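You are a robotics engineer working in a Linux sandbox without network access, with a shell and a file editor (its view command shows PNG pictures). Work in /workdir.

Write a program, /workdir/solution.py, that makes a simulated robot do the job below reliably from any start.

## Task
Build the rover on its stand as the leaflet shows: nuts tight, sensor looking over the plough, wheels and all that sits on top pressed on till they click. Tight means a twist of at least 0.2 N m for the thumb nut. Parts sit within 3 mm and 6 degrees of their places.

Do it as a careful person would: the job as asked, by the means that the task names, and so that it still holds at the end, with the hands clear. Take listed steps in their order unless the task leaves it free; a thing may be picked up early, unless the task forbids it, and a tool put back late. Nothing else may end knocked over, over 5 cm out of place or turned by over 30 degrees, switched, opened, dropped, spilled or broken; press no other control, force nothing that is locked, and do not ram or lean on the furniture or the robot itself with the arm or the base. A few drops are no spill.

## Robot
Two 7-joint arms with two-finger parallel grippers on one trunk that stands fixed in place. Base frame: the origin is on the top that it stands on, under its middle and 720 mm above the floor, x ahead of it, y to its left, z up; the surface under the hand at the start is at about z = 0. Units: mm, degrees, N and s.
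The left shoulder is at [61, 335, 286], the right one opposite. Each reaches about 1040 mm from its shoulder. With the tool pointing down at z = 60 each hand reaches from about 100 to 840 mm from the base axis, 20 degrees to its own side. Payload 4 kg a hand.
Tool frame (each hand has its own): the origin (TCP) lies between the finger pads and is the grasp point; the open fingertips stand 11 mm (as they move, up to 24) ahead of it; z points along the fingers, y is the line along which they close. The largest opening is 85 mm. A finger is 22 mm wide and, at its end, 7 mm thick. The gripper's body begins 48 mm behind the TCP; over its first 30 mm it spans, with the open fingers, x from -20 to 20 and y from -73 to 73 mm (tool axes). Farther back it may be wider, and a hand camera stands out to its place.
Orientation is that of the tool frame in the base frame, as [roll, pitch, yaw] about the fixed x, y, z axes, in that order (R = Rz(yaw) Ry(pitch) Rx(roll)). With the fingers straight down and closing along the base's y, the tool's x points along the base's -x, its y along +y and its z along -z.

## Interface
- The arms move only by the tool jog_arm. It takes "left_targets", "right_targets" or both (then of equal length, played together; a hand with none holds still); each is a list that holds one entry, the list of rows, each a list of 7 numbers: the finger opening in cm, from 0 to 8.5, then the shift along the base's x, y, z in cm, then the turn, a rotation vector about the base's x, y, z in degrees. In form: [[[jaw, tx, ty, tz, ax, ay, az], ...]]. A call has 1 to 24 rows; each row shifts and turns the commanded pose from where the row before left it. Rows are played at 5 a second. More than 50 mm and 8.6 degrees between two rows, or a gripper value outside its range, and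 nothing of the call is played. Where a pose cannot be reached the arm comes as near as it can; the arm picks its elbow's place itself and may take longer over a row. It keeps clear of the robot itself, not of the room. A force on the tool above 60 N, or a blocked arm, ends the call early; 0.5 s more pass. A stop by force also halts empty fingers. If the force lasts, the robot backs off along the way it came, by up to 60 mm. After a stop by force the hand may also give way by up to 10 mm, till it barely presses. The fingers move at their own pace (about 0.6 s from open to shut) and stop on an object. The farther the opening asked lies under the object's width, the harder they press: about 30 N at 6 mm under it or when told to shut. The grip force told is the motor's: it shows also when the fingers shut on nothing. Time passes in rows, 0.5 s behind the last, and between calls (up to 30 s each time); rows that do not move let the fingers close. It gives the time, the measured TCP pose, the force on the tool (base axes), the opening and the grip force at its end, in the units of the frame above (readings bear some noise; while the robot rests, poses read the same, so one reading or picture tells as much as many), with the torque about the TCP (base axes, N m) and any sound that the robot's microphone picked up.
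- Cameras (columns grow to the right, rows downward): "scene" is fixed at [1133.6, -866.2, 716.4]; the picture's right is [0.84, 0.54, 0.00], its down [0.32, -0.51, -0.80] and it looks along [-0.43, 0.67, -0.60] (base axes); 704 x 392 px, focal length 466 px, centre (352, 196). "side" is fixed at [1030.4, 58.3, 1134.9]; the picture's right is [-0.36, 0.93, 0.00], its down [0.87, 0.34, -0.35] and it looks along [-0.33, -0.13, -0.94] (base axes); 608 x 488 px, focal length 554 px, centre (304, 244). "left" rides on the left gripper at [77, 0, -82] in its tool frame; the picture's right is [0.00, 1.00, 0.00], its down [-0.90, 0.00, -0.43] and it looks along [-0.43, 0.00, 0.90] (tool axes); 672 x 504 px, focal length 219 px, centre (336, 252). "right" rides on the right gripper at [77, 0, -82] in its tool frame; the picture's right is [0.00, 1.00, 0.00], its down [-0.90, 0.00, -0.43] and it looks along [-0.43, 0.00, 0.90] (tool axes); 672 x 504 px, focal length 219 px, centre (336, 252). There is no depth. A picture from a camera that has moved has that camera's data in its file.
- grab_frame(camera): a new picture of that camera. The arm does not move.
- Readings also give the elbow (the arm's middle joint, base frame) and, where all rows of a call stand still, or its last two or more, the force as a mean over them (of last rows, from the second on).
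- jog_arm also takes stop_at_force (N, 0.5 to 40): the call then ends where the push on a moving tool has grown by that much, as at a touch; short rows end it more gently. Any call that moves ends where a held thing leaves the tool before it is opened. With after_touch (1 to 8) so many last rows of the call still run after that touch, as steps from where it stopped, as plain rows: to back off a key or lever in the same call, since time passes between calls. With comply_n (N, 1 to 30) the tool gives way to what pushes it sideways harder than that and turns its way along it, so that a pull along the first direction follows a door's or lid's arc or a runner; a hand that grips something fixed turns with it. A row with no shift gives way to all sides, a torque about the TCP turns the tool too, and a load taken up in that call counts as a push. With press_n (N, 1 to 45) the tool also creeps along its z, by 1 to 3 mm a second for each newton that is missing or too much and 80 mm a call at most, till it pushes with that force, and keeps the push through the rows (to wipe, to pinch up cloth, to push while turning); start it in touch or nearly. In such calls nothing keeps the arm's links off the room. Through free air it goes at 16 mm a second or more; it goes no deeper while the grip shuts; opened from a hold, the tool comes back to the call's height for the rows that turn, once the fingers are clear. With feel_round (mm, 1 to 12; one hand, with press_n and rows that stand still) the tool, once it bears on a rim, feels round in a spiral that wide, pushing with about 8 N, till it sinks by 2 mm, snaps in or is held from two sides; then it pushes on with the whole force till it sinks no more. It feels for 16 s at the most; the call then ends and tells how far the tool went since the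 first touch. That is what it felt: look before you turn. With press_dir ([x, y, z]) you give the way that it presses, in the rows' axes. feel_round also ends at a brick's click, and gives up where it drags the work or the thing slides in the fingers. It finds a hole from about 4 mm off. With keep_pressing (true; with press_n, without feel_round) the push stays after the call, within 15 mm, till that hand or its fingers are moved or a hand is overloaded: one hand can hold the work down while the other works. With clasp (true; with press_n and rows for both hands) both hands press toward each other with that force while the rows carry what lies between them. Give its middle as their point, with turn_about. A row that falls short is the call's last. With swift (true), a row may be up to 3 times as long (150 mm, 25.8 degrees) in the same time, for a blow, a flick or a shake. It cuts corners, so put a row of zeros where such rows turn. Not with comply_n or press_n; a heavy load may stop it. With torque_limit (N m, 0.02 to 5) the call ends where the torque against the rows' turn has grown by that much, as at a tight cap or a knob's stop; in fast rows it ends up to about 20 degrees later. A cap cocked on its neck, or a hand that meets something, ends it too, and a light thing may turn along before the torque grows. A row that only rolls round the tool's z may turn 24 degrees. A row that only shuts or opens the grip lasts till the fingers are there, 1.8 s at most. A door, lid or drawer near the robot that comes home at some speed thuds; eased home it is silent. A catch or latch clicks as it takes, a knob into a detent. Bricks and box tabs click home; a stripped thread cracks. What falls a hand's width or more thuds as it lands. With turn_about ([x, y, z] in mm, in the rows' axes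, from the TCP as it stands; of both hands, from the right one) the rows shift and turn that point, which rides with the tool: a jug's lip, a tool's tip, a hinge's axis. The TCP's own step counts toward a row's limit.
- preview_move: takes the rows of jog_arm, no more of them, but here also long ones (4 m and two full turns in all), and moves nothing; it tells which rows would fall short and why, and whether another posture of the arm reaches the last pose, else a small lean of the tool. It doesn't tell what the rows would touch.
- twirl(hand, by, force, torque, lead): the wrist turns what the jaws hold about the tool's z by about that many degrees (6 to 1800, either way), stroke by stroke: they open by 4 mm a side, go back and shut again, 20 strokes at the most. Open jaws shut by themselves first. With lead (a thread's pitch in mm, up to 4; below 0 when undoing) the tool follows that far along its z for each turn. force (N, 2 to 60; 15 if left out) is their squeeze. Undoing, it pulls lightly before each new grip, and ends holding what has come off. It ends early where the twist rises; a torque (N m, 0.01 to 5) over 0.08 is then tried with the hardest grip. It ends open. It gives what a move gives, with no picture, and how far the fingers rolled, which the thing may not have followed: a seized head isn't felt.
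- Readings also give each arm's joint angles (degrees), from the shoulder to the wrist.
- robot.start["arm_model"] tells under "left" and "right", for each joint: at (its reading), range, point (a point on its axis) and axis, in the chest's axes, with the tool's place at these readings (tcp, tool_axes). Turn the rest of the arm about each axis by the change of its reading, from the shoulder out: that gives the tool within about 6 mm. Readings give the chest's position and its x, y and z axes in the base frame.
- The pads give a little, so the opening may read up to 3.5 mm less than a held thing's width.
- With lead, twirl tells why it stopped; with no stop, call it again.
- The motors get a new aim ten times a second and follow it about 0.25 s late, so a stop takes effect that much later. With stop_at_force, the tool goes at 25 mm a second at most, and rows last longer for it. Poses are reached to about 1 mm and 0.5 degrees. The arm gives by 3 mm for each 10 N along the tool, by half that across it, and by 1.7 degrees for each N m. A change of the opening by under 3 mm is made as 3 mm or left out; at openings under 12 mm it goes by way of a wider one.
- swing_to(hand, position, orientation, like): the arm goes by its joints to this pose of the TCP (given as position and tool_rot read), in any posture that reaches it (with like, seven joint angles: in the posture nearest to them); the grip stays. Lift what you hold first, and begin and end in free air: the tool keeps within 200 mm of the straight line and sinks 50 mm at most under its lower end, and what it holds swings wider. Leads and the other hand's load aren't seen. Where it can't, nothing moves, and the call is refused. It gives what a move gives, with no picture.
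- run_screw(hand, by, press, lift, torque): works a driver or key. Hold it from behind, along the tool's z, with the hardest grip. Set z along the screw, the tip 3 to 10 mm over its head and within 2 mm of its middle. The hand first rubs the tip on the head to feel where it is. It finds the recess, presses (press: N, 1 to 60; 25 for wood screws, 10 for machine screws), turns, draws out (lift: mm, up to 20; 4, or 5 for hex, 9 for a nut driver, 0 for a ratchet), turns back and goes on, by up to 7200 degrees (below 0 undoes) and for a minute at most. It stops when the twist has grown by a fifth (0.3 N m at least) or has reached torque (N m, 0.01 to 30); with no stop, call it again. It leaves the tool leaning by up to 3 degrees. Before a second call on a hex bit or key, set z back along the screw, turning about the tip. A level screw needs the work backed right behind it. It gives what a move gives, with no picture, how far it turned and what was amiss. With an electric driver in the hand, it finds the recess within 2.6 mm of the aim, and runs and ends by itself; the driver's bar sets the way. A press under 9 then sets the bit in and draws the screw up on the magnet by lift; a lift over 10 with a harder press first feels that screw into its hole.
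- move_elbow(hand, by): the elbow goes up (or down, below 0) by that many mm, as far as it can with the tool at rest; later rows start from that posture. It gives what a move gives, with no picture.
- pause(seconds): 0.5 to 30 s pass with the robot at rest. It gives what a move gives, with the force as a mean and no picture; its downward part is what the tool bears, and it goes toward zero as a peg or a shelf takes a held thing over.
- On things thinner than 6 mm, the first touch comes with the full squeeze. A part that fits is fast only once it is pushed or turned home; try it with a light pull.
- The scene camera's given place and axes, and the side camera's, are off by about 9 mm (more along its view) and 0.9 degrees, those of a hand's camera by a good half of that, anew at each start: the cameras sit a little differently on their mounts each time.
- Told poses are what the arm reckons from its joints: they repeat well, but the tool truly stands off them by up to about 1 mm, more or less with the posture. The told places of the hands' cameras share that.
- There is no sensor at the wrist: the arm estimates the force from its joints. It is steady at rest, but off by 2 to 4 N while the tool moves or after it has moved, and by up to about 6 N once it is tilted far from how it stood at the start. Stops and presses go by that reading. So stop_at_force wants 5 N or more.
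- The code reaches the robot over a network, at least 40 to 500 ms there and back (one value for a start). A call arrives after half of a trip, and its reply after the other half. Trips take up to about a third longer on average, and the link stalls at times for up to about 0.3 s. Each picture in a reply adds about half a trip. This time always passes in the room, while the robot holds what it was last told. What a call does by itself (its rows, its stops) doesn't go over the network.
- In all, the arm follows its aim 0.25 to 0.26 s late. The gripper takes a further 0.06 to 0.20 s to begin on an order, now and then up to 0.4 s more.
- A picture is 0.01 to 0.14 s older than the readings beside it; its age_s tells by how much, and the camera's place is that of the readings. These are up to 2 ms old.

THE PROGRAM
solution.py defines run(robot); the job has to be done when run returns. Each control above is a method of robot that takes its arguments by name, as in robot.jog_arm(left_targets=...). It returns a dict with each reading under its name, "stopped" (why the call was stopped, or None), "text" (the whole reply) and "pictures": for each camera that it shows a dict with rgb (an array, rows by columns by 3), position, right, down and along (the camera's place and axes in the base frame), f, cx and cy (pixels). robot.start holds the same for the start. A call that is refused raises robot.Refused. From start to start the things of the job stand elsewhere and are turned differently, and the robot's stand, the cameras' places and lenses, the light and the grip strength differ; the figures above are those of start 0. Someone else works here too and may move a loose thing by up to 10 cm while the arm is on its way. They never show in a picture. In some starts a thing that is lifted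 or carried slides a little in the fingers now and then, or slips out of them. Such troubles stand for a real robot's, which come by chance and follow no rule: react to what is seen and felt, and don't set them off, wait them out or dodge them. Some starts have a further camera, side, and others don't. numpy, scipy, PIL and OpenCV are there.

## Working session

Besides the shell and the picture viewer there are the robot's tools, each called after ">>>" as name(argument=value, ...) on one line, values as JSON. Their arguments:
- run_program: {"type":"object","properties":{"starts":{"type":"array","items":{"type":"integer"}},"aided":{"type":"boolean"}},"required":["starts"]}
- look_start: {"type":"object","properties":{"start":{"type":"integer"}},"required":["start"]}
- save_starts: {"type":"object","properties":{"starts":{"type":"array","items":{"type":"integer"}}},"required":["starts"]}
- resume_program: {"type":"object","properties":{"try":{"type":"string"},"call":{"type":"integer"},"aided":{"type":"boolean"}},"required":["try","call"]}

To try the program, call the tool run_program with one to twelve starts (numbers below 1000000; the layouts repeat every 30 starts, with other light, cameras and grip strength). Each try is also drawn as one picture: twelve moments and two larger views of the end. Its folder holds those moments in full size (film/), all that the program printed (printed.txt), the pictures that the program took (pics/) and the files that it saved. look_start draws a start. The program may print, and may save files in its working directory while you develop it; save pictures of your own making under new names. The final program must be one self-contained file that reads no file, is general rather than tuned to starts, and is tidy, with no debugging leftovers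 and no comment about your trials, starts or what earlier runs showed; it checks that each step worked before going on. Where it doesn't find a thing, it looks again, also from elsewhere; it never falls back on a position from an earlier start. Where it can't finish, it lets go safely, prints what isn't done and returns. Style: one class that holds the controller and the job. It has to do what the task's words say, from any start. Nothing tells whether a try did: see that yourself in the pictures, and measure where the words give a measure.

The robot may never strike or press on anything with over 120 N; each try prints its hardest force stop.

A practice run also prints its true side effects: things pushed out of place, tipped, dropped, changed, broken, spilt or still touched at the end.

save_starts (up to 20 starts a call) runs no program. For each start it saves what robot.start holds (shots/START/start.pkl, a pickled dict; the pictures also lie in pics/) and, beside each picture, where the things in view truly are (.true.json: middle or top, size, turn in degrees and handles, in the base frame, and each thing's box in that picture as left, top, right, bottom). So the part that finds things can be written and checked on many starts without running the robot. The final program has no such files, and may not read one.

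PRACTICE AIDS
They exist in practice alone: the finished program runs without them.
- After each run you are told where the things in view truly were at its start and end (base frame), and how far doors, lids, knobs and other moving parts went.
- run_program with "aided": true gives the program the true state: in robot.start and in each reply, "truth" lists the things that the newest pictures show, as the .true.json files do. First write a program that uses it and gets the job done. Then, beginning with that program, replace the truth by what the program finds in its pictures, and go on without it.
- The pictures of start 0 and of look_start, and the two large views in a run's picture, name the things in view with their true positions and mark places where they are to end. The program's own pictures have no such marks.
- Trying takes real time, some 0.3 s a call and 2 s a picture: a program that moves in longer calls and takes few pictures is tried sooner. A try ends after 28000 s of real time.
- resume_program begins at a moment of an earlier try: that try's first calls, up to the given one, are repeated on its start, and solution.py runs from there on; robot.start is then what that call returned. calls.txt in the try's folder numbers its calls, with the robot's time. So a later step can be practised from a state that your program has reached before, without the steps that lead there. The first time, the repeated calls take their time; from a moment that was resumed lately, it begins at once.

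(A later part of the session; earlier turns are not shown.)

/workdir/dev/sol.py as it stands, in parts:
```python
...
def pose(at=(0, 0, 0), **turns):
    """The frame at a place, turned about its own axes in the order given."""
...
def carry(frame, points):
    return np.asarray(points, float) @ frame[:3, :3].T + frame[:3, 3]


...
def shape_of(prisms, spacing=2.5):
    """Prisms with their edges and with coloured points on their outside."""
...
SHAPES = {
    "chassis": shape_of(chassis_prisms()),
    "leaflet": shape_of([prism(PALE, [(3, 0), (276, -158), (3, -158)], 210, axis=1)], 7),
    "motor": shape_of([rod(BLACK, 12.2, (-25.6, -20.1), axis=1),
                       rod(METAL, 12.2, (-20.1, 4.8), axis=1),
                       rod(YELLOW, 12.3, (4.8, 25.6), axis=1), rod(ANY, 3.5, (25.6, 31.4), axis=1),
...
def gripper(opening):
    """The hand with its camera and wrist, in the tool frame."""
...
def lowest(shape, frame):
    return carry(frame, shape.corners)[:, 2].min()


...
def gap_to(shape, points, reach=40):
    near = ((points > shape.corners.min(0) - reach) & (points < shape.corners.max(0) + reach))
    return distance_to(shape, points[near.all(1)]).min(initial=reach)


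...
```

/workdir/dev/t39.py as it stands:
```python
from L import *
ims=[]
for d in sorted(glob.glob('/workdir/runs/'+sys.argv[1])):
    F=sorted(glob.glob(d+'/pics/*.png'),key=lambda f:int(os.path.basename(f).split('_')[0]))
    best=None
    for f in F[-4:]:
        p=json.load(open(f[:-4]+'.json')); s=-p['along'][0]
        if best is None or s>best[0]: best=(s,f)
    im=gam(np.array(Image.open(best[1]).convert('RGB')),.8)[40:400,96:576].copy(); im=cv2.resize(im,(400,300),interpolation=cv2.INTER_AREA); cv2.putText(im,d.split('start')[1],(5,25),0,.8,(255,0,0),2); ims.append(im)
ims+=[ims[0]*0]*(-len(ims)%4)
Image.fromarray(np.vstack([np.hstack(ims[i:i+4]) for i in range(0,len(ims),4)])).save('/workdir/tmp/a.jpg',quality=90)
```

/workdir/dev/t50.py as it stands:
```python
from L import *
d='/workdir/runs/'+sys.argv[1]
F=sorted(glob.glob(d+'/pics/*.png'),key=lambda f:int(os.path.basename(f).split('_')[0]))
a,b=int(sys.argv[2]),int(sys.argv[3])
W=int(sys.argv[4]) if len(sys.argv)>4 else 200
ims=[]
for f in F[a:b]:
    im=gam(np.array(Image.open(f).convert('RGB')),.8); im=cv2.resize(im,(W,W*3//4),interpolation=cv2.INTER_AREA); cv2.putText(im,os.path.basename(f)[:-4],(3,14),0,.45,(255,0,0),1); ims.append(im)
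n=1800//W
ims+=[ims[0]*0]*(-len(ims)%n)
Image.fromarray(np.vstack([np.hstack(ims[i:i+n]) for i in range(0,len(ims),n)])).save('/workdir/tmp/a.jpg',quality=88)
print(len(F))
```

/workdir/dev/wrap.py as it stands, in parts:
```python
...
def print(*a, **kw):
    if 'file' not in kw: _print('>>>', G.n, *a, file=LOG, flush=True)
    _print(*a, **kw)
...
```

```bash
cd /workdir/dev && python t39.py '033*'; for s in 96 97; do echo; echo == $s; awk '{printf "%s", substr($4,1,1)} $4=="grab_frame"{printf "%s ", $1}' ../runs/033_start$s/calls.txt | fold -w 200; done; echo; grep -vE "^[0-9]+ [0-9.]+ s (jog_arm|swing_to|grab_frame|twirl)$" ../runs/033_start96/calls.txt | head; grep -B1 twirl ../runs/033_start96/calls.txt | grep -v -- -- | paste - -
```

```text
== 96
ssg3 sg5 sg7 sg9 sg11 sg13 ssg16 sg18 sg20 sg22 sg24 sg26 sjg29 jjjjjjjjjjsg41 jjg44 jjjjjjjjjjjjg57 jjjg61 sjg64 jjjjjjjjjjsg76 jjg79 jjjjjjjjjjjjg92 jjjg96 ssjg100 jjjjjjjjjjsg112 jjg115 jjjjjjjjg12
4 jjjg128 ssjg132 jjjjjjjjjjsg144 jjg147 jjjjjjjjg156 jjjg160 sjg163 jjjjjjjjjsg174 jjg177 jjjjg182 jjjg186 sjg189 jjjjjjjjjjsg201 jjg204 jjjjg209 jjjg213 sjg216 jjjjjjjjjjsg228 jjg231 jjjjg236 jjjjtj
jjjtjjjjtjjjjtjjjg260 ssjg264 jjjjjjjjjjsg276 jjjjjsjsjg286 jjjjjjjjjjsg298 jjg301 jjjjg306 jjjjtjjjjtjjjjtjjjjtjjjg330 sjg333 jjjjjjjjjjjsg346 jjg349 jjjjjjjjjjjjjjjg365 sjg368 jjjjjjjjjjsg380 jjg383
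 jjjjjjjjjjjjjjjg399 sjg402 jjjjjjjjjjsg414 jjg417 jjjjjjjjjjjjjjg432 ssjg436 jjjjjjjjjsg447 jjjjjsjsjg457 jjjjjjjjjjsg469 jjg472 jjjjjjjjjjjg484 sjg487 jjjjjjjjjjsg499 jjg502 jjjjg507 jjjg511 sjg514 
jjjjjjjjjsg525 jjg528 jjjjjjjjjjjjg541 jsjg545 jjjjjjjjjjsg557 jjg560 jjjjjjjjjjjjjjjg576 sjg579 jjjjjjjjjsg590 jjg593 jjjjjjjjjjjjjg607 jsjg611 jjjjjjjjjjsg623 jjg626 jjjjjjjjjjjjjjg641 sjg644 jjjjjj
jjjsg655 jjg658 jjjjjjjjjjg669 jsg672 sg674 sg676 sg678 s
== 97
ssg3 sg5 sg7 sg9 sg11 sg13 ssg16 sg18 sg20 sg22 sg24 ssjg28 jjjjjjjjjjsg40 jjg43 jjjjjjjjg52 jjjg56 ssjg60 jjjjjjjjjjsg72 jjg75 jjjjjjjjjjjjg88 jjjg92 sjg95 jjjjjjjjjjsg107 jjg110 jjjjg115 jjjg119 ssj
g123 jjjjjjjjjsg134 jjg137 jjjjg142 jjjg146 ssjg150 jjjjjsg157 sg159 sg161 sg163 ssjg167 jjjjjjjjjjsg179 jjg182 jjjjg187 jjjg191 ssjg195 jjjjjjjjsg205 jjg208 jjjjg213 jjjg217 sjg220 jjjjjjjjjsg231 jjg
234 jjjjjg240 jjjjtjjjjtjjjjtjjjjtjjjg264 sjg267 jjjjjjjjjjsg279 jjjjjjsjg288 jjjjjjjjjjsg300 jjg303 jjjjg308 jjjjtjjjjtjjtjjtjjjg328 sjg331 jjjjjjjjjjjsg344 jjg347 jjjjjjjjjjjjjjjg363 sjg366 jjjjjjjj
jjsg378 jjg381 jjjjjjjjjjjjjjjg397 sjg400 jjjjjjjjjjsg412 jjg415 jjjjjjjjjjjjjjg430 sjg433 jjjjjjjjjjjjjjjjjjjjjjg456 jjjjjjsjsjg467 jjjjjjjjjjsg479 jjg482 jjjjjjjjjjjjjjg497 ssjg501 jjjjjjjjjjsg513 j
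jg516 jjjjjg522 jjjg526 sjg529 jjjjjjjjjsg540 jjg543 jjjjjjjjjjjjjg557 ssjg561 jjjjjjjjjjsg573 jjg576 jjjjjjjjjjjjjjjg592 ssjg596 jjjjjjjjjjsg608 jjg611 jjjjjjjjjjjjg624 ssjg628 jjjjjjjjjjsg640 jjg643
 jjjjjjjjjjjjjjjjg660 sjg663 jjjjjjjjjjsg675 jjg678 jjjjjjjjg687 sjsg691 sg693 sg695 sg697 s
240 409.5 s jog_arm	241 468.8 s twirl
245 472.4 s jog_arm	246 531.0 s twirl
250 534.6 s jog_arm	251 593.5 s twirl
255 597.1 s jog_arm	256 611.1 s twirl
310 696.4 s jog_arm	311 745.6 s twirl
315 749.3 s jog_arm	316 808.7 s twirl
320 812.0 s jog_arm	321 870.3 s twirl
325 873.5 s jog_arm	326 886.1 s twirl
```

View /workdir/tmp/a.jpg

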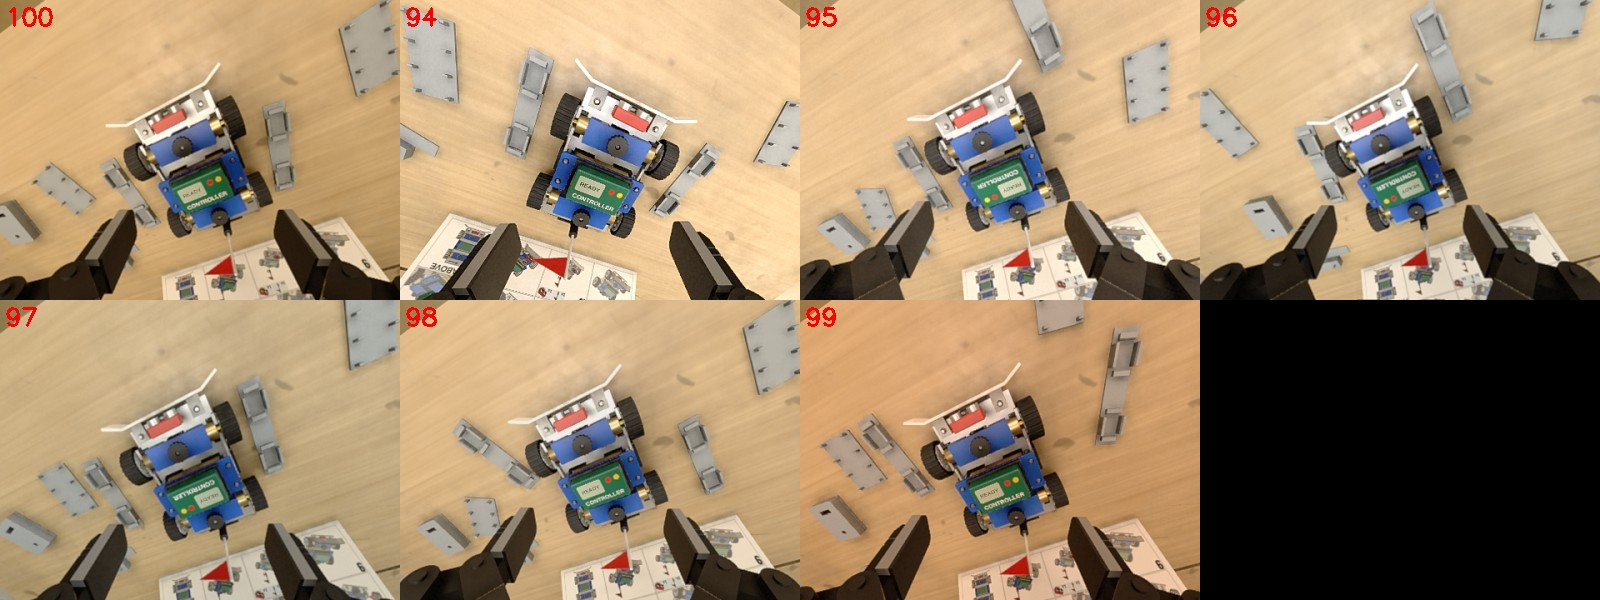

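```bash
cd /workdir && cmp solution.py tmp/clean32.py && sed -n 149,157p runs/033_start97/calls.txt && cat > solution.py <<'EOF'
def run(robot):
    print("\n".join(l for l in robot.start["text"].split("\n") if not l.startswith(("left", "chest"))))
    for camera in ("scene", "right"):
        robot.grab_frame(camera=camera)
EOF
```

```text
149 267.7 s jog_arm
150 267.9 s grab_frame
151 269.4 s jog_arm
152 273.2 s jog_arm
153 274.9 s jog_arm
154 276.8 s jog_arm
155 278.0 s jog_arm
156 290.7 s swing_to
157 290.9 s grab_frame
```

>>> resume_program(try="033_start96", call=311)

```text
start 96: the program ran to its end; ended at 746 s after 2 calls; force stops 1, the hardest at 60 N; side effects: none; picture: runs/034_start96/film.png
truly, at the start (base frame, mm): drive motor middle [741.0, -565.0, 16.0], turned -111.0 degrees; drive motor middle [685.0, -544.0, 16.0], turned -111.0 degrees; motor clamp middle [473.0, -416.0, 9.0], turned 178.0 degrees; drive motor middle [806.0, 8.0, 16.0], turned -86.0 degrees; drive motor middle [746.0, 4.0, 16.0], turned -86.0 degrees; motor clamp middle [721.0, 171.0, 9.0], turned -169.0 degrees; rover battery middle [448.0, -680.0, 13.0], turned 112.0 degrees; thumb nut middle [382.0, -514.0, 8.0], turned -159.0 degrees; thumb nut middle [623.0, 204.0, 8.0], turned -96.0 degrees; rover wheel middle [747.0, -351.0, 33.0], turned 90.0 degrees; rover wheel middle [691.0, -124.0, 33.0], turned 80.0 degrees; rover wheel middle [653.0, -351.0, 33.0], turned 90.0 degrees; rover wheel middle [598.0, -107.0, 33.0], turned 80.0 degrees; deck middle [511.0, -553.0, 8.0], turned 24.0 degrees; controller middle [490.0, -121.0, 12.0], turned 94.0 degrees; plough middle [445.0, 40.0, 21.0], turned 82.0 degrees
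truly, at the end (base frame, mm): drive motor middle [528.0, -291.0, 42.0], turned 0.0 degrees; drive motor middle [653.0, -292.0, 42.0], turned 155.0 degrees; motor clamp middle [529.0, -250.0, 54.0], turned -90.0 degrees; drive motor middle [653.0, -209.0, 42.0], turned 180.0 degrees; drive motor middle [529.0, -208.0, 42.0], turned 180.0 degrees; motor clamp middle [653.0, -250.0, 54.0], turned 90.0 degrees; rover battery middle [448.0, -680.0, 13.0], turned 112.0 degrees; thumb nut middle [529.0, -250.0, 70.0], turned -124.0 degrees; thumb nut middle [653.0, -250.0, 74.0], turned -122.0 degrees; rover wheel middle [747.0, -351.0, 33.0], turned 90.0 degrees; rover wheel middle [691.0, -124.0, 33.0], turned 80.0 degrees; rover wheel middle [653.0, -351.0, 33.0], turned 90.0 degrees; rover wheel middle [598.0, -107.0, 33.0], turned 80.0 degrees; deck middle [511.0, -553.0, 8.0], turned 24.0 degrees; controller middle [490.0, -121.0, 12.0], turned 94.0 degrees; plough middle [445.0, 40.0, 21.0], turned 82.0 degrees
time_s: 745.6
right_position: [652.3, -250.1, 92.2]
right_tool_rot: [180.0, 0.6, -120.2]
right_force: [0.0, 0.3, -0.2]
right_mean force: [0.0, 0.41, -0.92]
right_torque: [0.02, 0.02, 0.11]
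right_width: 41.2
right_grip_force: 0.0
right_joint angles: [22.2, 52.2, 30.7, 70.4, -27.2, 64.0, -109.9]
right_elbow: [372.0, -209.0, 540.9]
stops so far: 1, the hardest at 60 N
fingers rolled: 720.0
strokes: 5
```

>>> resume_program(try="033_start97", call=153)

```text
start 97: the program ran to its end; ended at 275 s after 2 calls; force stops 0; side effects: rover clamp1 is still touched; picture: runs/035_start97/film.png
truly, at the start (base frame, mm): drive motor middle [719.0, -456.0, 16.0], turned -91.0 degrees; drive motor middle [659.0, -455.0, 16.0], turned -91.0 degrees; motor clamp middle [807.0, -424.0, 9.0], turned -171.0 degrees; drive motor middle [687.0, 99.0, 16.0], turned -91.0 degrees; drive motor middle [627.0, 101.0, 16.0], turned -91.0 degrees; motor clamp middle [539.0, 108.0, 9.0], turned 84.0 degrees; rover battery middle [555.0, -535.0, 13.0], turned -174.0 degrees; thumb nut middle [799.0, -104.0, 8.0], turned 107.0 degrees; thumb nut middle [423.0, -221.0, 8.0], turned -100.0 degrees; rover wheel middle [656.0, -271.0, 33.0], turned 91.0 degrees; rover wheel middle [657.0, 17.0, 33.0], turned 88.0 degrees; rover wheel middle [562.0, -272.0, 33.0], turned 91.0 degrees; rover wheel middle [563.0, 20.0, 33.0], turned 88.0 degrees; deck middle [415.0, -436.0, 8.0], turned -28.0 degrees; controller middle [496.0, 350.0, 12.0], turned 11.0 degrees; plough middle [519.0, -44.0, 17.0], turned 2.0 degrees
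truly, at the end (base frame, mm): drive motor middle [529.0, -191.0, 42.0], turned -82.0 degrees; drive motor middle [653.0, -192.0, 42.0], turned -82.0 degrees; motor clamp middle [807.0, -424.0, 9.0], turned -171.0 degrees; drive motor middle [653.0, -109.0, 42.0], turned -100.0 degrees; drive motor middle [529.0, -109.0, 43.0], turned -179.0 degrees; motor clamp middle [579.0, 130.0, 9.0], turned 83.0 degrees; rover battery middle [555.0, -535.0, 13.0], turned -174.0 degrees; thumb nut middle [799.0, -104.0, 8.0], turned 107.0 degrees; thumb nut middle [423.0, -221.0, 8.0], turned -100.0 degrees; rover wheel middle [656.0, -271.0, 33.0], turned 91.0 degrees; rover wheel middle [657.0, 17.0, 33.0], turned 88.0 degrees; rover wheel middle [562.0, -272.0, 33.0], turned 91.0 degrees; rover wheel middle [563.0, 20.0, 33.0], turned 88.0 degrees; deck middle [415.0, -436.0, 8.0], turned -28.0 degrees; controller middle [496.0, 350.0, 12.0], turned 11.0 degrees; plough middle [519.0, -44.0, 17.0], turned 2.0 degrees
time_s: 274.9
right_position: [538.1, 85.3, 38.3]
right_tool_rot: [-179.5, -0.1, -96.0]
right_force: [0.8, -1.9, 0.9]
right_torque: [0.49, 0.29, 0.13]
right_width: 50.0
right_grip_force: 0.0
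right_joint angles: [42.3, 58.6, 2.7, 61.3, -2.2, 59.9, -135.8]
right_elbow: [329.0, -91.9, 504.9]
right joints allow a turn about the tool's z of: [60.0, -340.0]
stopped in row 4 (right hand): the force on the tool changed by as much as was asked; the commanded pose now lies on the row's line, as far along as the tool got
```

```bash
cd /workdir && cp tmp/clean32.py solution.py && cmp solution.py runs/033_start96/solution.py && echo restored; ls runs | tail -3
```

```text
restored
033_start99
034_start96
035_start97
```

```bash
cd /workdir && awk 'NR<=312{printf "%s%.1f ", substr($4,1,1), $2-t; t=$2} NR<=312&&$4=="grab_frame"&&NR>26{printf "#%s\n", $1}' runs/033_start96/calls.txt; grep -h -A1 -B2 "stops so far\|!!ARM" runs/0[23]*/log.txt | head -30
```

```text
s5.4 s2.2 g0.1 s3.3 g0.1 s3.2 g0.1 s2.5 g0.1 s2.7 g0.1 s3.8 g0.1 s3.7 s14.0 g0.1 s16.0 g0.1 s3.7 g0.1 s2.4 g0.1 s2.6 g0.0 s4.5 g0.2 s32.7 j1.0 g0.1 #29
j2.1 j3.6 j1.0 j0.8 j0.8 j1.2 j0.8 j1.4 j1.0 j1.0 s1.8 g0.0 #41
j1.2 j2.4 g0.1 #44
j0.9 j0.8 j0.8 j2.3 j0.8 j0.8 j0.8 j2.1 j0.8 j0.8 j0.8 j3.9 g0.1 #57
j1.7 j1.8 j1.4 g0.0 #61
s4.7 j1.6 g0.1 #64
j1.5 j3.6 j0.8 j0.8 j0.8 j1.4 j0.8 j1.4 j1.0 j1.0 s2.6 g0.1 #76
j1.0 j2.3 g0.1 #79
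j1.0 j0.8 j0.8 j2.1 j0.8 j0.8 j0.7 j2.0 j0.8 j0.8 j0.8 j4.3 g0.1 #92
j1.2 j1.8 j1.2 g0.1 #96
s4.2 s11.7 j0.8 g0.1 #100
j1.3 j4.4 j0.8 j0.8 j1.5 j1.1 j1.4 j1.4 j1.0 j1.0 s2.5 g0.1 #112
j1.0 j2.6 g0.1 #115
j1.7 j0.8 j0.8 j2.3 j0.9 j0.8 j0.8 j4.2 g0.1 #124
j1.3 j1.8 j1.1 g0.1 #128
s13.3 s4.0 j0.8 g0.1 #132
j1.4 j3.8 j0.8 j0.8 j0.8 j1.2 j0.8 j1.4 j1.0 j1.0 s2.1 g0.1 #144
j1.1 j2.4 g0.1 #147
j1.0 j0.8 j0.8 j2.5 j0.7 j1.0 j0.8 j4.3 g0.1 #156
j1.2 j1.8 j1.4 g0.1 #160
s4.9 j0.8 g0.1 #163
j1.3 j3.6 j0.8 j0.8 j0.8 j1.5 j0.8 j1.4 j1.0 s4.3 g0.1 #174
j0.9 j2.4 g0.1 #177
j1.0 j0.8 j0.8 j4.4 g0.1 #182
j1.2 j1.8 j1.2 g0.1 #186
s7.3 j0.9 g0.1 #189
j1.4 j3.6 j0.8 j0.7 j0.8 j1.2 j0.8 j1.4 j1.0 j1.0 s4.8 g0.1 #201
j0.9 j2.6 g0.1 #204
j0.9 j0.8 j0.8 j4.2 g0.1 #209
j1.3 j1.8 j1.1 g0.1 #213
s4.3 j0.8 g0.0 #216
j1.4 j3.6 j0.8 j0.8 j0.8 j1.7 j0.8 j1.4 j0.9 j0.9 s2.5 g0.1 #228
j1.0 j2.4 g0.1 #231
j0.9 j0.8 j0.8 j2.8 g0.1 #236
j1.2 j0.9 j0.8 j0.8 t59.3 j1.3 j0.7 j0.8 j0.8 t58.6 j1.3 j0.7 j0.8 j0.8 t58.9 j1.3 j0.8 j0.8 j0.7 t14.0 j1.4 j1.8 j1.7 g0.1 #260
s10.2 s3.2 j0.8 g0.1 #264
j1.4 j3.6 j0.8 j0.8 j0.9 j1.5 j0.8 j1.4 j1.0 j0.9 s2.4 g0.1 #276
j3.7 j1.6 j1.8 j1.0 j1.6 s4.0 j1.2 s5.6 j0.8 g0.1 #286
j1.4 j3.6 j0.8 j0.8 j0.8 j1.2 j0.8 j1.4 j0.9 j1.3 s3.1 g0.1 #298
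j1.2 j2.4 g0.1 #301
j0.9 j0.8 j0.8 j3.0 g0.1 #306
j1.1 j0.8 j0.8 j0.8 t49.2 j1.3 
```

```bash
cd /workdir && cat > solution.py <<'EOF'
def run(robot):
    print("\n".join(l for l in robot.start["text"].split("\n") if not l.startswith(("left", "chest"))))
EOF
```

```text
(no output)
```

>>> resume_program(try="033_start96", call=310)

```text
start 96: the program ran to its end; ended at 696 s after 0 calls; force stops 1, the hardest at 60 N; side effects: none; picture: runs/036_start96/film.png
truly, at the start (base frame, mm): drive motor middle [741.0, -565.0, 16.0], turned -111.0 degrees; drive motor middle [685.0, -544.0, 16.0], turned -111.0 degrees; motor clamp middle [473.0, -416.0, 9.0], turned 178.0 degrees; drive motor middle [806.0, 8.0, 16.0], turned -86.0 degrees; drive motor middle [746.0, 4.0, 16.0], turned -86.0 degrees; motor clamp middle [721.0, 171.0, 9.0], turned -169.0 degrees; rover battery middle [448.0, -680.0, 13.0], turned 112.0 degrees; thumb nut middle [382.0, -514.0, 8.0], turned -159.0 degrees; thumb nut middle [623.0, 204.0, 8.0], turned -96.0 degrees; rover wheel middle [747.0, -351.0, 33.0], turned 90.0 degrees; rover wheel middle [691.0, -124.0, 33.0], turned 80.0 degrees; rover wheel middle [653.0, -351.0, 33.0], turned 90.0 degrees; rover wheel middle [598.0, -107.0, 33.0], turned 80.0 degrees; deck middle [511.0, -553.0, 8.0], turned 24.0 degrees; controller middle [490.0, -121.0, 12.0], turned 94.0 degrees; plough middle [445.0, 40.0, 21.0], turned 82.0 degrees
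truly, at the end (base frame, mm): drive motor middle [529.0, -292.0, 42.0], turned 0.0 degrees; drive motor middle [653.0, -292.0, 42.0], turned 121.0 degrees; motor clamp middle [529.0, -250.0, 54.0], turned -91.0 degrees; drive motor middle [653.0, -209.0, 42.0], turned 180.0 degrees; drive motor middle [529.0, -209.0, 42.0], turned 180.0 degrees; motor clamp middle [653.0, -251.0, 54.0], turned 90.0 degrees; rover battery middle [448.0, -680.0, 13.0], turned 112.0 degrees; thumb nut middle [529.0, -250.0, 70.0], turned -124.0 degrees; thumb nut middle [653.0, -250.0, 76.0], turned -124.0 degrees; rover wheel middle [747.0, -351.0, 33.0], turned 90.0 degrees; rover wheel middle [691.0, -124.0, 33.0], turned 80.0 degrees; rover wheel middle [653.0, -351.0, 33.0], turned 90.0 degrees; rover wheel middle [598.0, -107.0, 33.0], turned 80.0 degrees; deck middle [511.0, -553.0, 8.0], turned 24.0 degrees; controller middle [490.0, -121.0, 12.0], turned 94.0 degrees; plough middle [445.0, 40.0, 21.0], turned 82.0 degrees
time_s: 696.4
right_position: [652.5, -250.2, 94.1]
right_tool_rot: [-180.0, 0.0, 60.0]
right_force: [0.5, -0.4, -0.5]
right_torque: [0.09, 0.27, -0.05]
right_width: 38.4
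right_grip_force: 0.0
right_joint angles: [6.8, 50.2, -1.6, 68.7, 1.3, 61.1, 51.5]
right_elbow: [380.9, -297.0, 554.9]
right joints allow a turn about the tool's z of: [260.0, -150.0]
stops so far: 1, the hardest at 60 N
```

```bash
cd /workdir && cp solution.py tmp/probe.py && cp tmp/clean32.py solution.py
```

```text
(no output)
```

```bash
cd /workdir && echo 'def run(robot):
    print("\n".join(l for l in robot.start["text"].split("\n") if not any(k in l for k in ("chest", "joint", "elbow", "torque:"))))' > tmp/probe.py && cp tmp/probe.py solution.py
```

```text
(no output)
```

>>> resume_program(try="033_start96", call=240)

```text
start 96: the program ran to its end; ended at 410 s after 0 calls; force stops 1, the hardest at 60 N; side effects: none; picture: runs/037_start96/film.png
truly, at the start (base frame, mm): drive motor middle [741.0, -565.0, 16.0], turned -111.0 degrees; drive motor middle [685.0, -544.0, 16.0], turned -111.0 degrees; motor clamp middle [473.0, -416.0, 9.0], turned 178.0 degrees; drive motor middle [806.0, 8.0, 16.0], turned -86.0 degrees; drive motor middle [746.0, 4.0, 16.0], turned -86.0 degrees; motor clamp middle [721.0, 171.0, 9.0], turned -169.0 degrees; rover battery middle [448.0, -680.0, 13.0], turned 112.0 degrees; thumb nut middle [382.0, -514.0, 8.0], turned -159.0 degrees; thumb nut middle [623.0, 204.0, 8.0], turned -96.0 degrees; rover wheel middle [747.0, -351.0, 33.0], turned 90.0 degrees; rover wheel middle [691.0, -124.0, 33.0], turned 80.0 degrees; rover wheel middle [653.0, -351.0, 33.0], turned 90.0 degrees; rover wheel middle [598.0, -107.0, 33.0], turned 80.0 degrees; deck middle [511.0, -553.0, 8.0], turned 24.0 degrees; controller middle [490.0, -121.0, 12.0], turned 94.0 degrees; plough middle [445.0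, 40.0, 21.0], turned 82.0 degrees
truly, at the end (base frame, mm): drive motor middle [529.0, -292.0, 42.0], turned 0.0 degrees; drive motor middle [654.0, -293.0, 42.0], turned 2.0 degrees; motor clamp middle [530.0, -250.0, 54.0], turned -90.0 degrees; drive motor middle [653.0, -209.0, 42.0], turned -180.0 degrees; drive motor middle [530.0, -209.0, 43.0], turned 180.0 degrees; motor clamp middle [654.0, -251.0, 54.0], turned 90.0 degrees; rover battery middle [448.0, -680.0, 13.0], turned 112.0 degrees; thumb nut middle [529.0, -250.0, 76.0], turned -96.0 degrees; thumb nut middle [623.0, 204.0, 8.0], turned -96.0 degrees; rover wheel middle [747.0, -351.0, 33.0], turned 90.0 degrees; rover wheel middle [691.0, -124.0, 33.0], turned 80.0 degrees; rover wheel middle [653.0, -351.0, 33.0], turned 90.0 degrees; rover wheel middle [598.0, -107.0, 33.0], turned 80.0 degrees; deck middle [511.0, -553.0, 8.0], turned 24.0 degrees; controller middle [490.0, -121.0, 12.0], turned 94.0 degrees; plough middle [445.0, 40.0, 21.0], turned 82.0 degrees
time_s: 409.5
left_position: [310.3, 384.8, 450.3]
left_tool_rot: [179.9, -0.1, -89.8]
left_force: [0.3, 0.4, 0.5]
left_width: 85.1
left_grip_force: 0.0
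right_position: [527.2, -248.8, 93.8]
right_tool_rot: [-179.9, -0.2, -90.3]
right_force: [0.3, 0.7, -1.0]
right_width: 38.4
right_grip_force: 0.0
stops so far: 1, the hardest at 60 N
```

```bash
cd /workdir && cp tmp/clean32.py solution.py
```

```text
(no output)
```

```bash
cd /workdir && cp tmp/probe.py solution.py
```

```text
(no output)
```

>>> resume_program(try="033_start96", call=112)

```text
start 96: the program ran to its end; ended at 225 s after 0 calls; force stops 1, the hardest at 60 N; side effects: rover motor3 is still touched; picture: runs/038_start96/film.png
truly, at the start (base frame, mm): drive motor middle [741.0, -565.0, 16.0], turned -111.0 degrees; drive motor middle [685.0, -544.0, 16.0], turned -111.0 degrees; motor clamp middle [473.0, -416.0, 9.0], turned 178.0 degrees; drive motor middle [806.0, 8.0, 16.0], turned -86.0 degrees; drive motor middle [746.0, 4.0, 16.0], turned -86.0 degrees; motor clamp middle [721.0, 171.0, 9.0], turned -169.0 degrees; rover battery middle [448.0, -680.0, 13.0], turned 112.0 degrees; thumb nut middle [382.0, -514.0, 8.0], turned -159.0 degrees; thumb nut middle [623.0, 204.0, 8.0], turned -96.0 degrees; rover wheel middle [747.0, -351.0, 33.0], turned 90.0 degrees; rover wheel middle [691.0, -124.0, 33.0], turned 80.0 degrees; rover wheel middle [653.0, -351.0, 33.0], turned 90.0 degrees; rover wheel middle [598.0, -107.0, 33.0], turned 80.0 degrees; deck middle [511.0, -553.0, 8.0], turned 24.0 degrees; controller middle [490.0, -121.0, 12.0], turned 94.0 degrees; plough middle [445.0, 40.0, 21.0], turned 82.0 degrees
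truly, at the end (base frame, mm): drive motor middle [529.0, -291.0, 42.0], turned 0.0 degrees; drive motor middle [653.0, -293.0, 42.0], turned -88.0 degrees; motor clamp middle [473.0, -416.0, 9.0], turned 178.0 degrees; drive motor middle [807.0, 7.0, 17.0], turned 4.0 degrees; drive motor middle [529.0, -207.0, 131.0], turned -180.0 degrees; motor clamp middle [721.0, 171.0, 9.0], turned -169.0 degrees; rover battery middle [448.0, -680.0, 13.0], turned 112.0 degrees; thumb nut middle [382.0, -514.0, 8.0], turned -159.0 degrees; thumb nut middle [623.0, 204.0, 8.0], turned -96.0 degrees; rover wheel middle [747.0, -351.0, 33.0], turned 90.0 degrees; rover wheel middle [691.0, -124.0, 33.0], turned 80.0 degrees; rover wheel middle [653.0, -351.0, 33.0], turned 90.0 degrees; rover wheel middle [598.0, -107.0, 33.0], turned 80.0 degrees; deck middle [511.0, -553.0, 8.0], turned 24.0 degrees; controller middle [490.0, -121.0, 12.0], turned 94.0 degrees; plough middle [445.0, 40.0, 21.0], turned 82.0 degrees
taken
```

```bash
cd /workdir && cp tmp/clean32.py solution.py; cd dev; python t50.py 033_start96 16 52 300
```

```text
105
```

View /workdir/tmp/a.jpg

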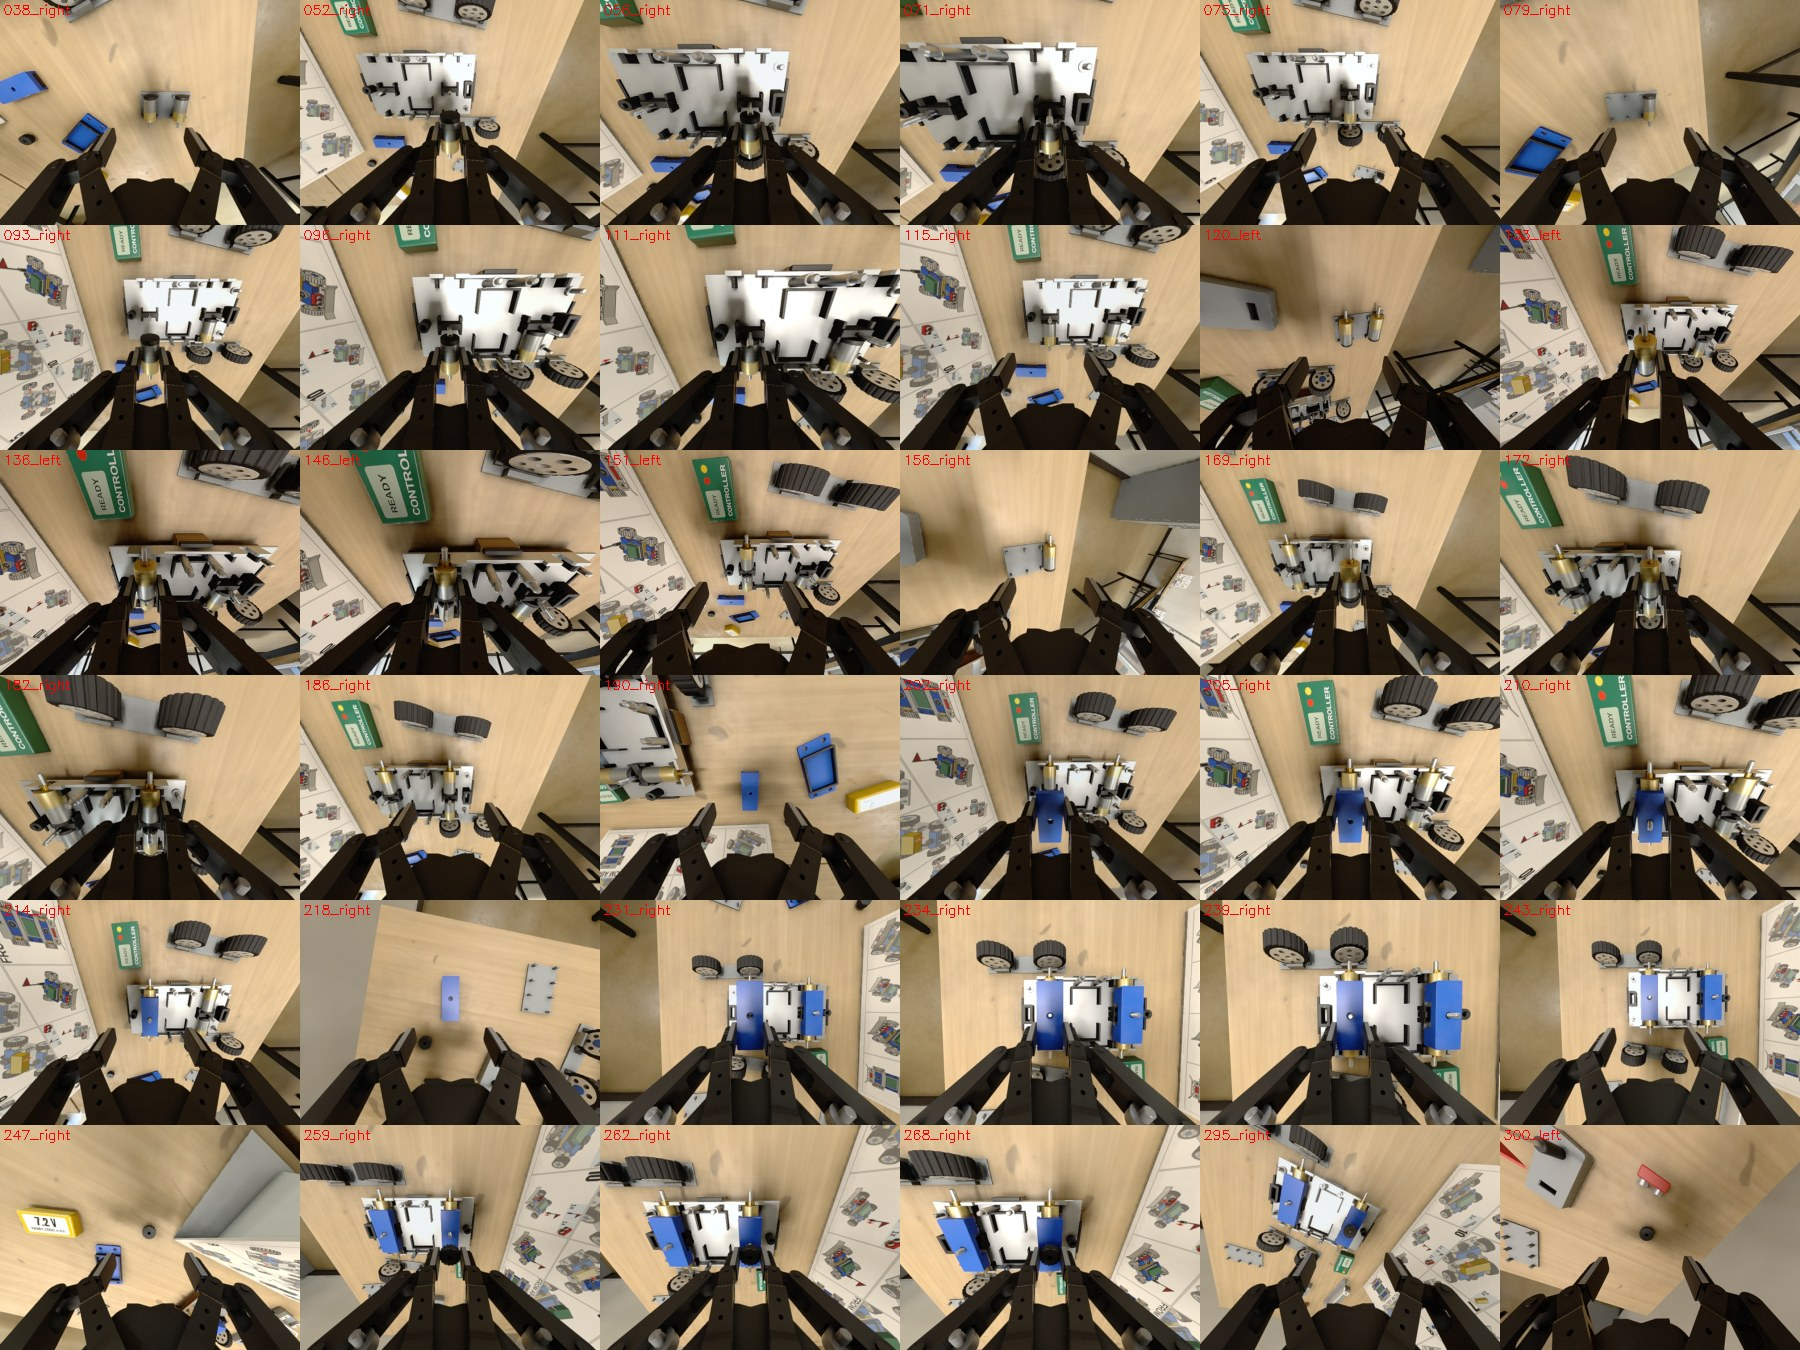

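```bash
cd /workdir && cp tmp/probe.py solution.py && printf '    for c in ("left", "scene"):\n        robot.grab_frame(camera=c)\n' >> solution.py
```

```text
(no output)
```

>>> resume_program(try="033_start96", call=106)

```text
start 96: the program ran to its end; ended at 218 s after 2 calls; force stops 1, the hardest at 60 N; side effects: rover motor3 is still touched; picture: runs/039_start96/film.png
truly, at the start (base frame, mm): drive motor middle [741.0, -565.0, 16.0], turned -111.0 degrees; drive motor middle [685.0, -544.0, 16.0], turned -111.0 degrees; motor clamp middle [473.0, -416.0, 9.0], turned 178.0 degrees; drive motor middle [806.0, 8.0, 16.0], turned -86.0 degrees; drive motor middle [746.0, 4.0, 16.0], turned -86.0 degrees; motor clamp middle [721.0, 171.0, 9.0], turned -169.0 degrees; rover battery middle [448.0, -680.0, 13.0], turned 112.0 degrees; thumb nut middle [382.0, -514.0, 8.0], turned -159.0 degrees; thumb nut middle [623.0, 204.0, 8.0], turned -96.0 degrees; rover wheel middle [747.0, -351.0, 33.0], turned 90.0 degrees; rover wheel middle [691.0, -124.0, 33.0], turned 80.0 degrees; rover wheel middle [653.0, -351.0, 33.0], turned 90.0 degrees; rover wheel middle [598.0, -107.0, 33.0], turned 80.0 degrees; deck middle [511.0, -553.0, 8.0], turned 24.0 degrees; controller middle [490.0, -121.0, 12.0], turned 94.0 degrees; plough middle [445.0, 40.0, 21.0], turned 82.0 degrees
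truly, at the end (base frame, mm): drive motor middle [529.0, -291.0, 42.0], turned 0.0 degrees; drive motor middle [653.0, -293.0, 42.0], turned -88.0 degrees; motor clamp middle [473.0, -416.0, 9.0], turned 178.0 degrees; drive motor middle [807.0, 7.0, 17.0], turned 4.0 degrees; drive motor middle [748.0, 3.0, 16.0], turned 4.0 degrees; motor clamp middle [721.0, 171.0, 9.0], turned -169.0 degrees; rover battery middle [448.0, -680.0, 13.0], turned 112.0 degrees; thumb nut middle [382.0, -514.0, 8.0], turned -159.0 degrees; thumb nut middle [623.0, 204.0, 8.0], turned -96.0 degrees; rover wheel middle [747.0, -351.0, 33.0], turned 90.0 degrees; rover wheel middle [691.0, -124.0, 33.0], turned 80.0 degrees; rover wheel middle [653.0, -351.0, 33.0], turned 90.0 degrees; rover wheel middle [598.0, -107.0, 33.0], turned 80.0 degrees; deck middle [511.0, -553.0, 8.0], turned 24.0 degrees; controller middle [490.0, -121.0, 12.0], turned 94.0 degrees; plough middle [445.0, 40.0, 21.0], turned 82.0 degrees
time_s: 217.2
left_position: [743.1, -5.5, 33.7]
left_tool_rot: [164.7, 11.5, 91.4]
left_force: [0.6, -0.4, -0.4]
left_mean force: [-0.23, -1.44, 1.46]
left_width: 25.3
left_grip_force: 44.5
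right_position: [310.2, -384.7, 449.8]
right_tool_rot: [-179.8, 0.1, 90.0]
right_force: [1.0, 1.0, -0.5]
right_mean force: [1.05, 1.07, -0.54]
right_width: 85.1
right_grip_force: 0.0
stops so far: 1, the hardest at 60 N
stopped in row 1 (left hand): the force on the tool passed its limit at 60 N (the readings are from after the stop); the commanded pose is now the measured one
```

>>> resume_program(try="033_start96", call=104)

```text
start 96: the program ran to its end; ended at 215 s after 2 calls; force stops 0; side effects: none; picture: runs/040_start96/film.png
truly, at the start (base frame, mm): drive motor middle [741.0, -565.0, 16.0], turned -111.0 degrees; drive motor middle [685.0, -544.0, 16.0], turned -111.0 degrees; motor clamp middle [473.0, -416.0, 9.0], turned 178.0 degrees; drive motor middle [806.0, 8.0, 16.0], turned -86.0 degrees; drive motor middle [746.0, 4.0, 16.0], turned -86.0 degrees; motor clamp middle [721.0, 171.0, 9.0], turned -169.0 degrees; rover battery middle [448.0, -680.0, 13.0], turned 112.0 degrees; thumb nut middle [382.0, -514.0, 8.0], turned -159.0 degrees; thumb nut middle [623.0, 204.0, 8.0], turned -96.0 degrees; rover wheel middle [747.0, -351.0, 33.0], turned 90.0 degrees; rover wheel middle [691.0, -124.0, 33.0], turned 80.0 degrees; rover wheel middle [653.0, -351.0, 33.0], turned 90.0 degrees; rover wheel middle [598.0, -107.0, 33.0], turned 80.0 degrees; deck middle [511.0, -553.0, 8.0], turned 24.0 degrees; controller middle [490.0, -121.0, 12.0], turned 94.0 degrees; plough middle [445.0, 40.0, 21.0], turned 82.0 degrees
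truly, at the end (base frame, mm): drive motor middle [529.0, -291.0, 42.0], turned 0.0 degrees; drive motor middle [653.0, -293.0, 42.0], turned -88.0 degrees; motor clamp middle [473.0, -416.0, 9.0], turned 178.0 degrees; drive motor middle [807.0, 8.0, 17.0], turned 4.0 degrees; drive motor middle [747.0, 4.0, 17.0], turned 4.0 degrees; motor clamp middle [721.0, 171.0, 9.0], turned -169.0 degrees; rover battery middle [448.0, -680.0, 13.0], turned 112.0 degrees; thumb nut middle [382.0, -514.0, 8.0], turned -159.0 degrees; thumb nut middle [623.0, 204.0, 8.0], turned -96.0 degrees; rover wheel middle [747.0, -351.0, 33.0], turned 90.0 degrees; rover wheel middle [691.0, -124.0, 33.0], turned 80.0 degrees; rover wheel middle [653.0, -351.0, 33.0], turned 90.0 degrees; rover wheel middle [598.0, -107.0, 33.0], turned 80.0 degrees; deck middle [511.0, -553.0, 8.0], turned 24.0 degrees; controller middle [490.0, -121.0, 12.0], turned 94.0 degrees; plough middle [445.0, 40.0, 21.0], turned 82.0 degrees
time_s: 214.6
left_position: [742.7, -5.2, 31.8]
left_tool_rot: [164.7, 11.4, 91.4]
left_force: [-1.0, -0.7, -0.4]
left_width: 41.2
left_grip_force: 0.0
right_position: [310.2, -384.7, 450.0]
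right_tool_rot: [-179.8, 0.1, 90.0]
right_force: [1.1, 1.1, -0.5]
right_width: 85.1
right_grip_force: 0.0
```

```bash
cd /workdir && cp tmp/clean32.py solution.py; ls runs/039*/pics runs/040*/pics
```

```text
runs/039_start96/pics:
129_left.json
129_left.png
130_scene.json
130_scene.png

runs/040_start96/pics:
126_left.json
126_left.png
127_scene.json
127_scene.png
```

```bash
cd /workdir && nproc && python - <<'EOF'
import solution as S, numpy as np
for k in ("motor rack","wheel rack","plough rack"):
    c=S.SHAPES[k].cloud; print(k,len(c),'z=0:',(c[:,2]<.01).sum(),'z 3.4-4:',((c[:,2]>3.4)&(c[:,2]<4.01)).sum())
tool=S.pose((742.7,-5.2,31.8),z=91.4,y=11.4,x=164.7)
print('lowest',S.lowest(S.gripper(25),tool))
for sp in (2.5,1.9,1.5):
    sh=S.shape_of(S.SHAPES['motor rack'].prisms,sp)
    print(sp,len(sh.cloud),S.gap_to(S.gripper(25),S.carry(np.linalg.inv(tool)@S.pose((747,4,0),z=4),sh.cloud)))
EOF
sed -n 1,60p dev/L.py
```

```text
2
motor rack 188 z=0: 99 z 3.4-4: 17
wheel rack 266 z=0: 90 z 3.4-4: 10
plough rack 487 z=0: 183 z 3.4-4: 7
lowest 2.036586239828722
2.5 188 -2.8720333767875204
1.9 543 -3.548667303449534
1.5 866 -3.548667303449534
import pickle,sys,glob,time,os
os.environ['OMP_NUM_THREADS']='1';os.environ['OPENBLAS_NUM_THREADS']='1'
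sys.path.insert(0,'/workdir/dev')
from u import sheet,gam
open('/workdir/dev/sol.py','w').write(''.join(open(f).read() for f in sorted(glob.glob('/workdir/src/s*.py'))))
from sol import *
import sol
np.set_printoptions(precision=2,suppress=True,linewidth=200)
NAMES={'drive motor':'motor','motor clamp':'clamp','rover battery':'battery','thumb nut':'nut','rover wheel':'wheel','deck':'deck','controller':'controller','plough':'plough'}
def tool_of(p):
    h=p['cam']; T=pose(p['state'][h+'_position']); T[:3,:3]=Rotation.from_euler('xyz',p['state'][h+'_tool_rot'],degrees=True).as_matrix(); return T
def mk(p,mount=np.eye(4)):
    v=view_of(p,mount,tool_of(p),p['state'][p['cam']+'_width']) if p['cam'] in('left','right') else view_of(p)
    v.cam=p['cam']; v.tag=p['tag']; return v
def shots(i,run=13): return pickle.load(open(f'/workdir/runs/{run:03d}_start{i}/shots.pkl','rb'))
def starts(i):
    s=pickle.load(open(f'/workdir/shots/{i}/start.pkl','rb')); return [dict(p,cam=c,tag='start',state=s) for c,p in s['pictures'].items()]
def truth(S):
    return list({(t['name'],tuple(t['centre'])):t for s in S for t in s['truth'] or []}.values())
def draw(v,things,scale=2,crop=None):
    im=cv2.resize(gam(np.clip(v.image,0,255).astype('u1'),.8),None,fx=scale,fy=scale,interpolation=cv2.INTER_CUBIC)
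    for k,T in things:
        for q in project(v,carry(T,outline_of(SHAPES[k],T,v)[0])): cv2.circle(im,tuple(((q+.5)*scale).astype(int).tolist()),0 if scale<3 else 1,(0,255,0),-1)
    if crop:
        c=((project(v,carry(things[0][1],SHAPES[things[0][0]].middle))+.5)*scale); im=cv2.getRectSubPix(im,(crop,crop),tuple(np.clip(c,0,[im.shape[1]-1,im.shape[0]-1]).round().tolist()))
    return im
def desc(T): return f"{T[:3,3].round(1)} {Rotation.from_matrix(T[:3,:3]).as_euler('xyz',degrees=True).round(1)}"
import json
from PIL import Image
class Run:
    def __init__(s,name):
        s.d=glob.glob(f'/workdir/runs/{name}')[0]; vars(s).update(pickle.load(open(s.d+'/log.pkl','rb'))); s.V={v['n']:v for v in s.views}
    def view(s,n):
        m=s.V[n]; F=sorted([f[:-4] for f in glob.glob(s.d+'/pics/*.png') if not os.path.basename(f).startswith('000')],key=lambda f:int(os.path.basename(f).split('_')[0])); f=F[len(F)-len(s.views)+list(s.V).index(n)]; assert f.endswith(m['hand']); p=json.load(open(f+'.json')); p['rgb']=np.array(Image.open(f+'.png').convert('RGB'))
        v=view_of(p,m['mount'],m['tool'],m['width']); v.tool=m['tool']; v.truth=m['truth']; v.n=n; v.width=m['width']; v.hand=m['hand']; return v
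    def at(s,n): return [f for f in s.fits if f['n']==n]
    def builder(s,n):
        b=RoverBuilder(Record(start=None)); vars(b).update([c for k,c in s.cks if k<=n][-1]); return b
def zoom(v,things,p,w=160,size=640,mask=True):
    c=project(v,np.array(p,float)); sc=size/w; M=np.array([[sc,0,size/2-sc*c[0]],[0,sc,size/2-sc*c[1]]])
    im=cv2.warpAffine(gam(np.clip(v.image,0,255).astype('u1'),.7),M,(size,size),flags=cv2.INTER_CUBIC)
    if mask:
        m=cv2.warpAffine(v.open*255,M,(size,size))>127; im[m^np.roll(m,1,0)|m^np.roll(m,1,1)]=(0,128,255)
    for (k,T),col in zip(things,[(0,255,0),(255,0,0),(255,0,255)]*9):
        for q in project(v,carry(T,outline_of(SHAPES[k] if isinstance(k,str) else k,T,v)[0])): cv2.circle(im,tuple((M@[*q,1]).round().astype(int).tolist()),1,col,-1)
    return im
COL=[(30,30,30),(200,200,200),(40,80,220),(220,30,30),(30,160,60),(220,190,20),(130,130,150),(160,120,120)]
def topmap(b,extra=(),sc=0.55):
    y0=b.chassis.pose[1,3]+620; im=np.full((int(780*sc),int(1240*sc),3),(235,215,180),'u1')
    px=lambda P:np.c_[(y0-P[:,1])*sc,(960-P[:,0])*sc].round().astype('i4')
    L=[(carry(t.pose,p.corners),p.colour) for t in b.things() for p in SHAPES[t.kind].prisms if p.solid]
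    for C,c in sorted(L,key=lambda a:a[0][:,2].max()): cv2.fillConvexPoly(im,cv2.convexHull(px(C)),COL[c])
    for h in HANDS: cv2.circle(im,tuple(px(shoulder_of(h)[None])[0].tolist()),int(723*sc),(0,0,0),1)
    for sh,T in extra:
        for p in sh.prisms: cv2.polylines(im,[cv2.convexHull(px(carry(T,p.corners)))],True,(255,0,255),1)
    return im
def stock(i):
    b=RoverBuilder(Record(start=None)); vars(b).update(pickle.load(open('/workdir/dev/B13.pkl','rb'))[i])
    for t in b.loose: t.pose=levelled(t.pose)
    return b
```

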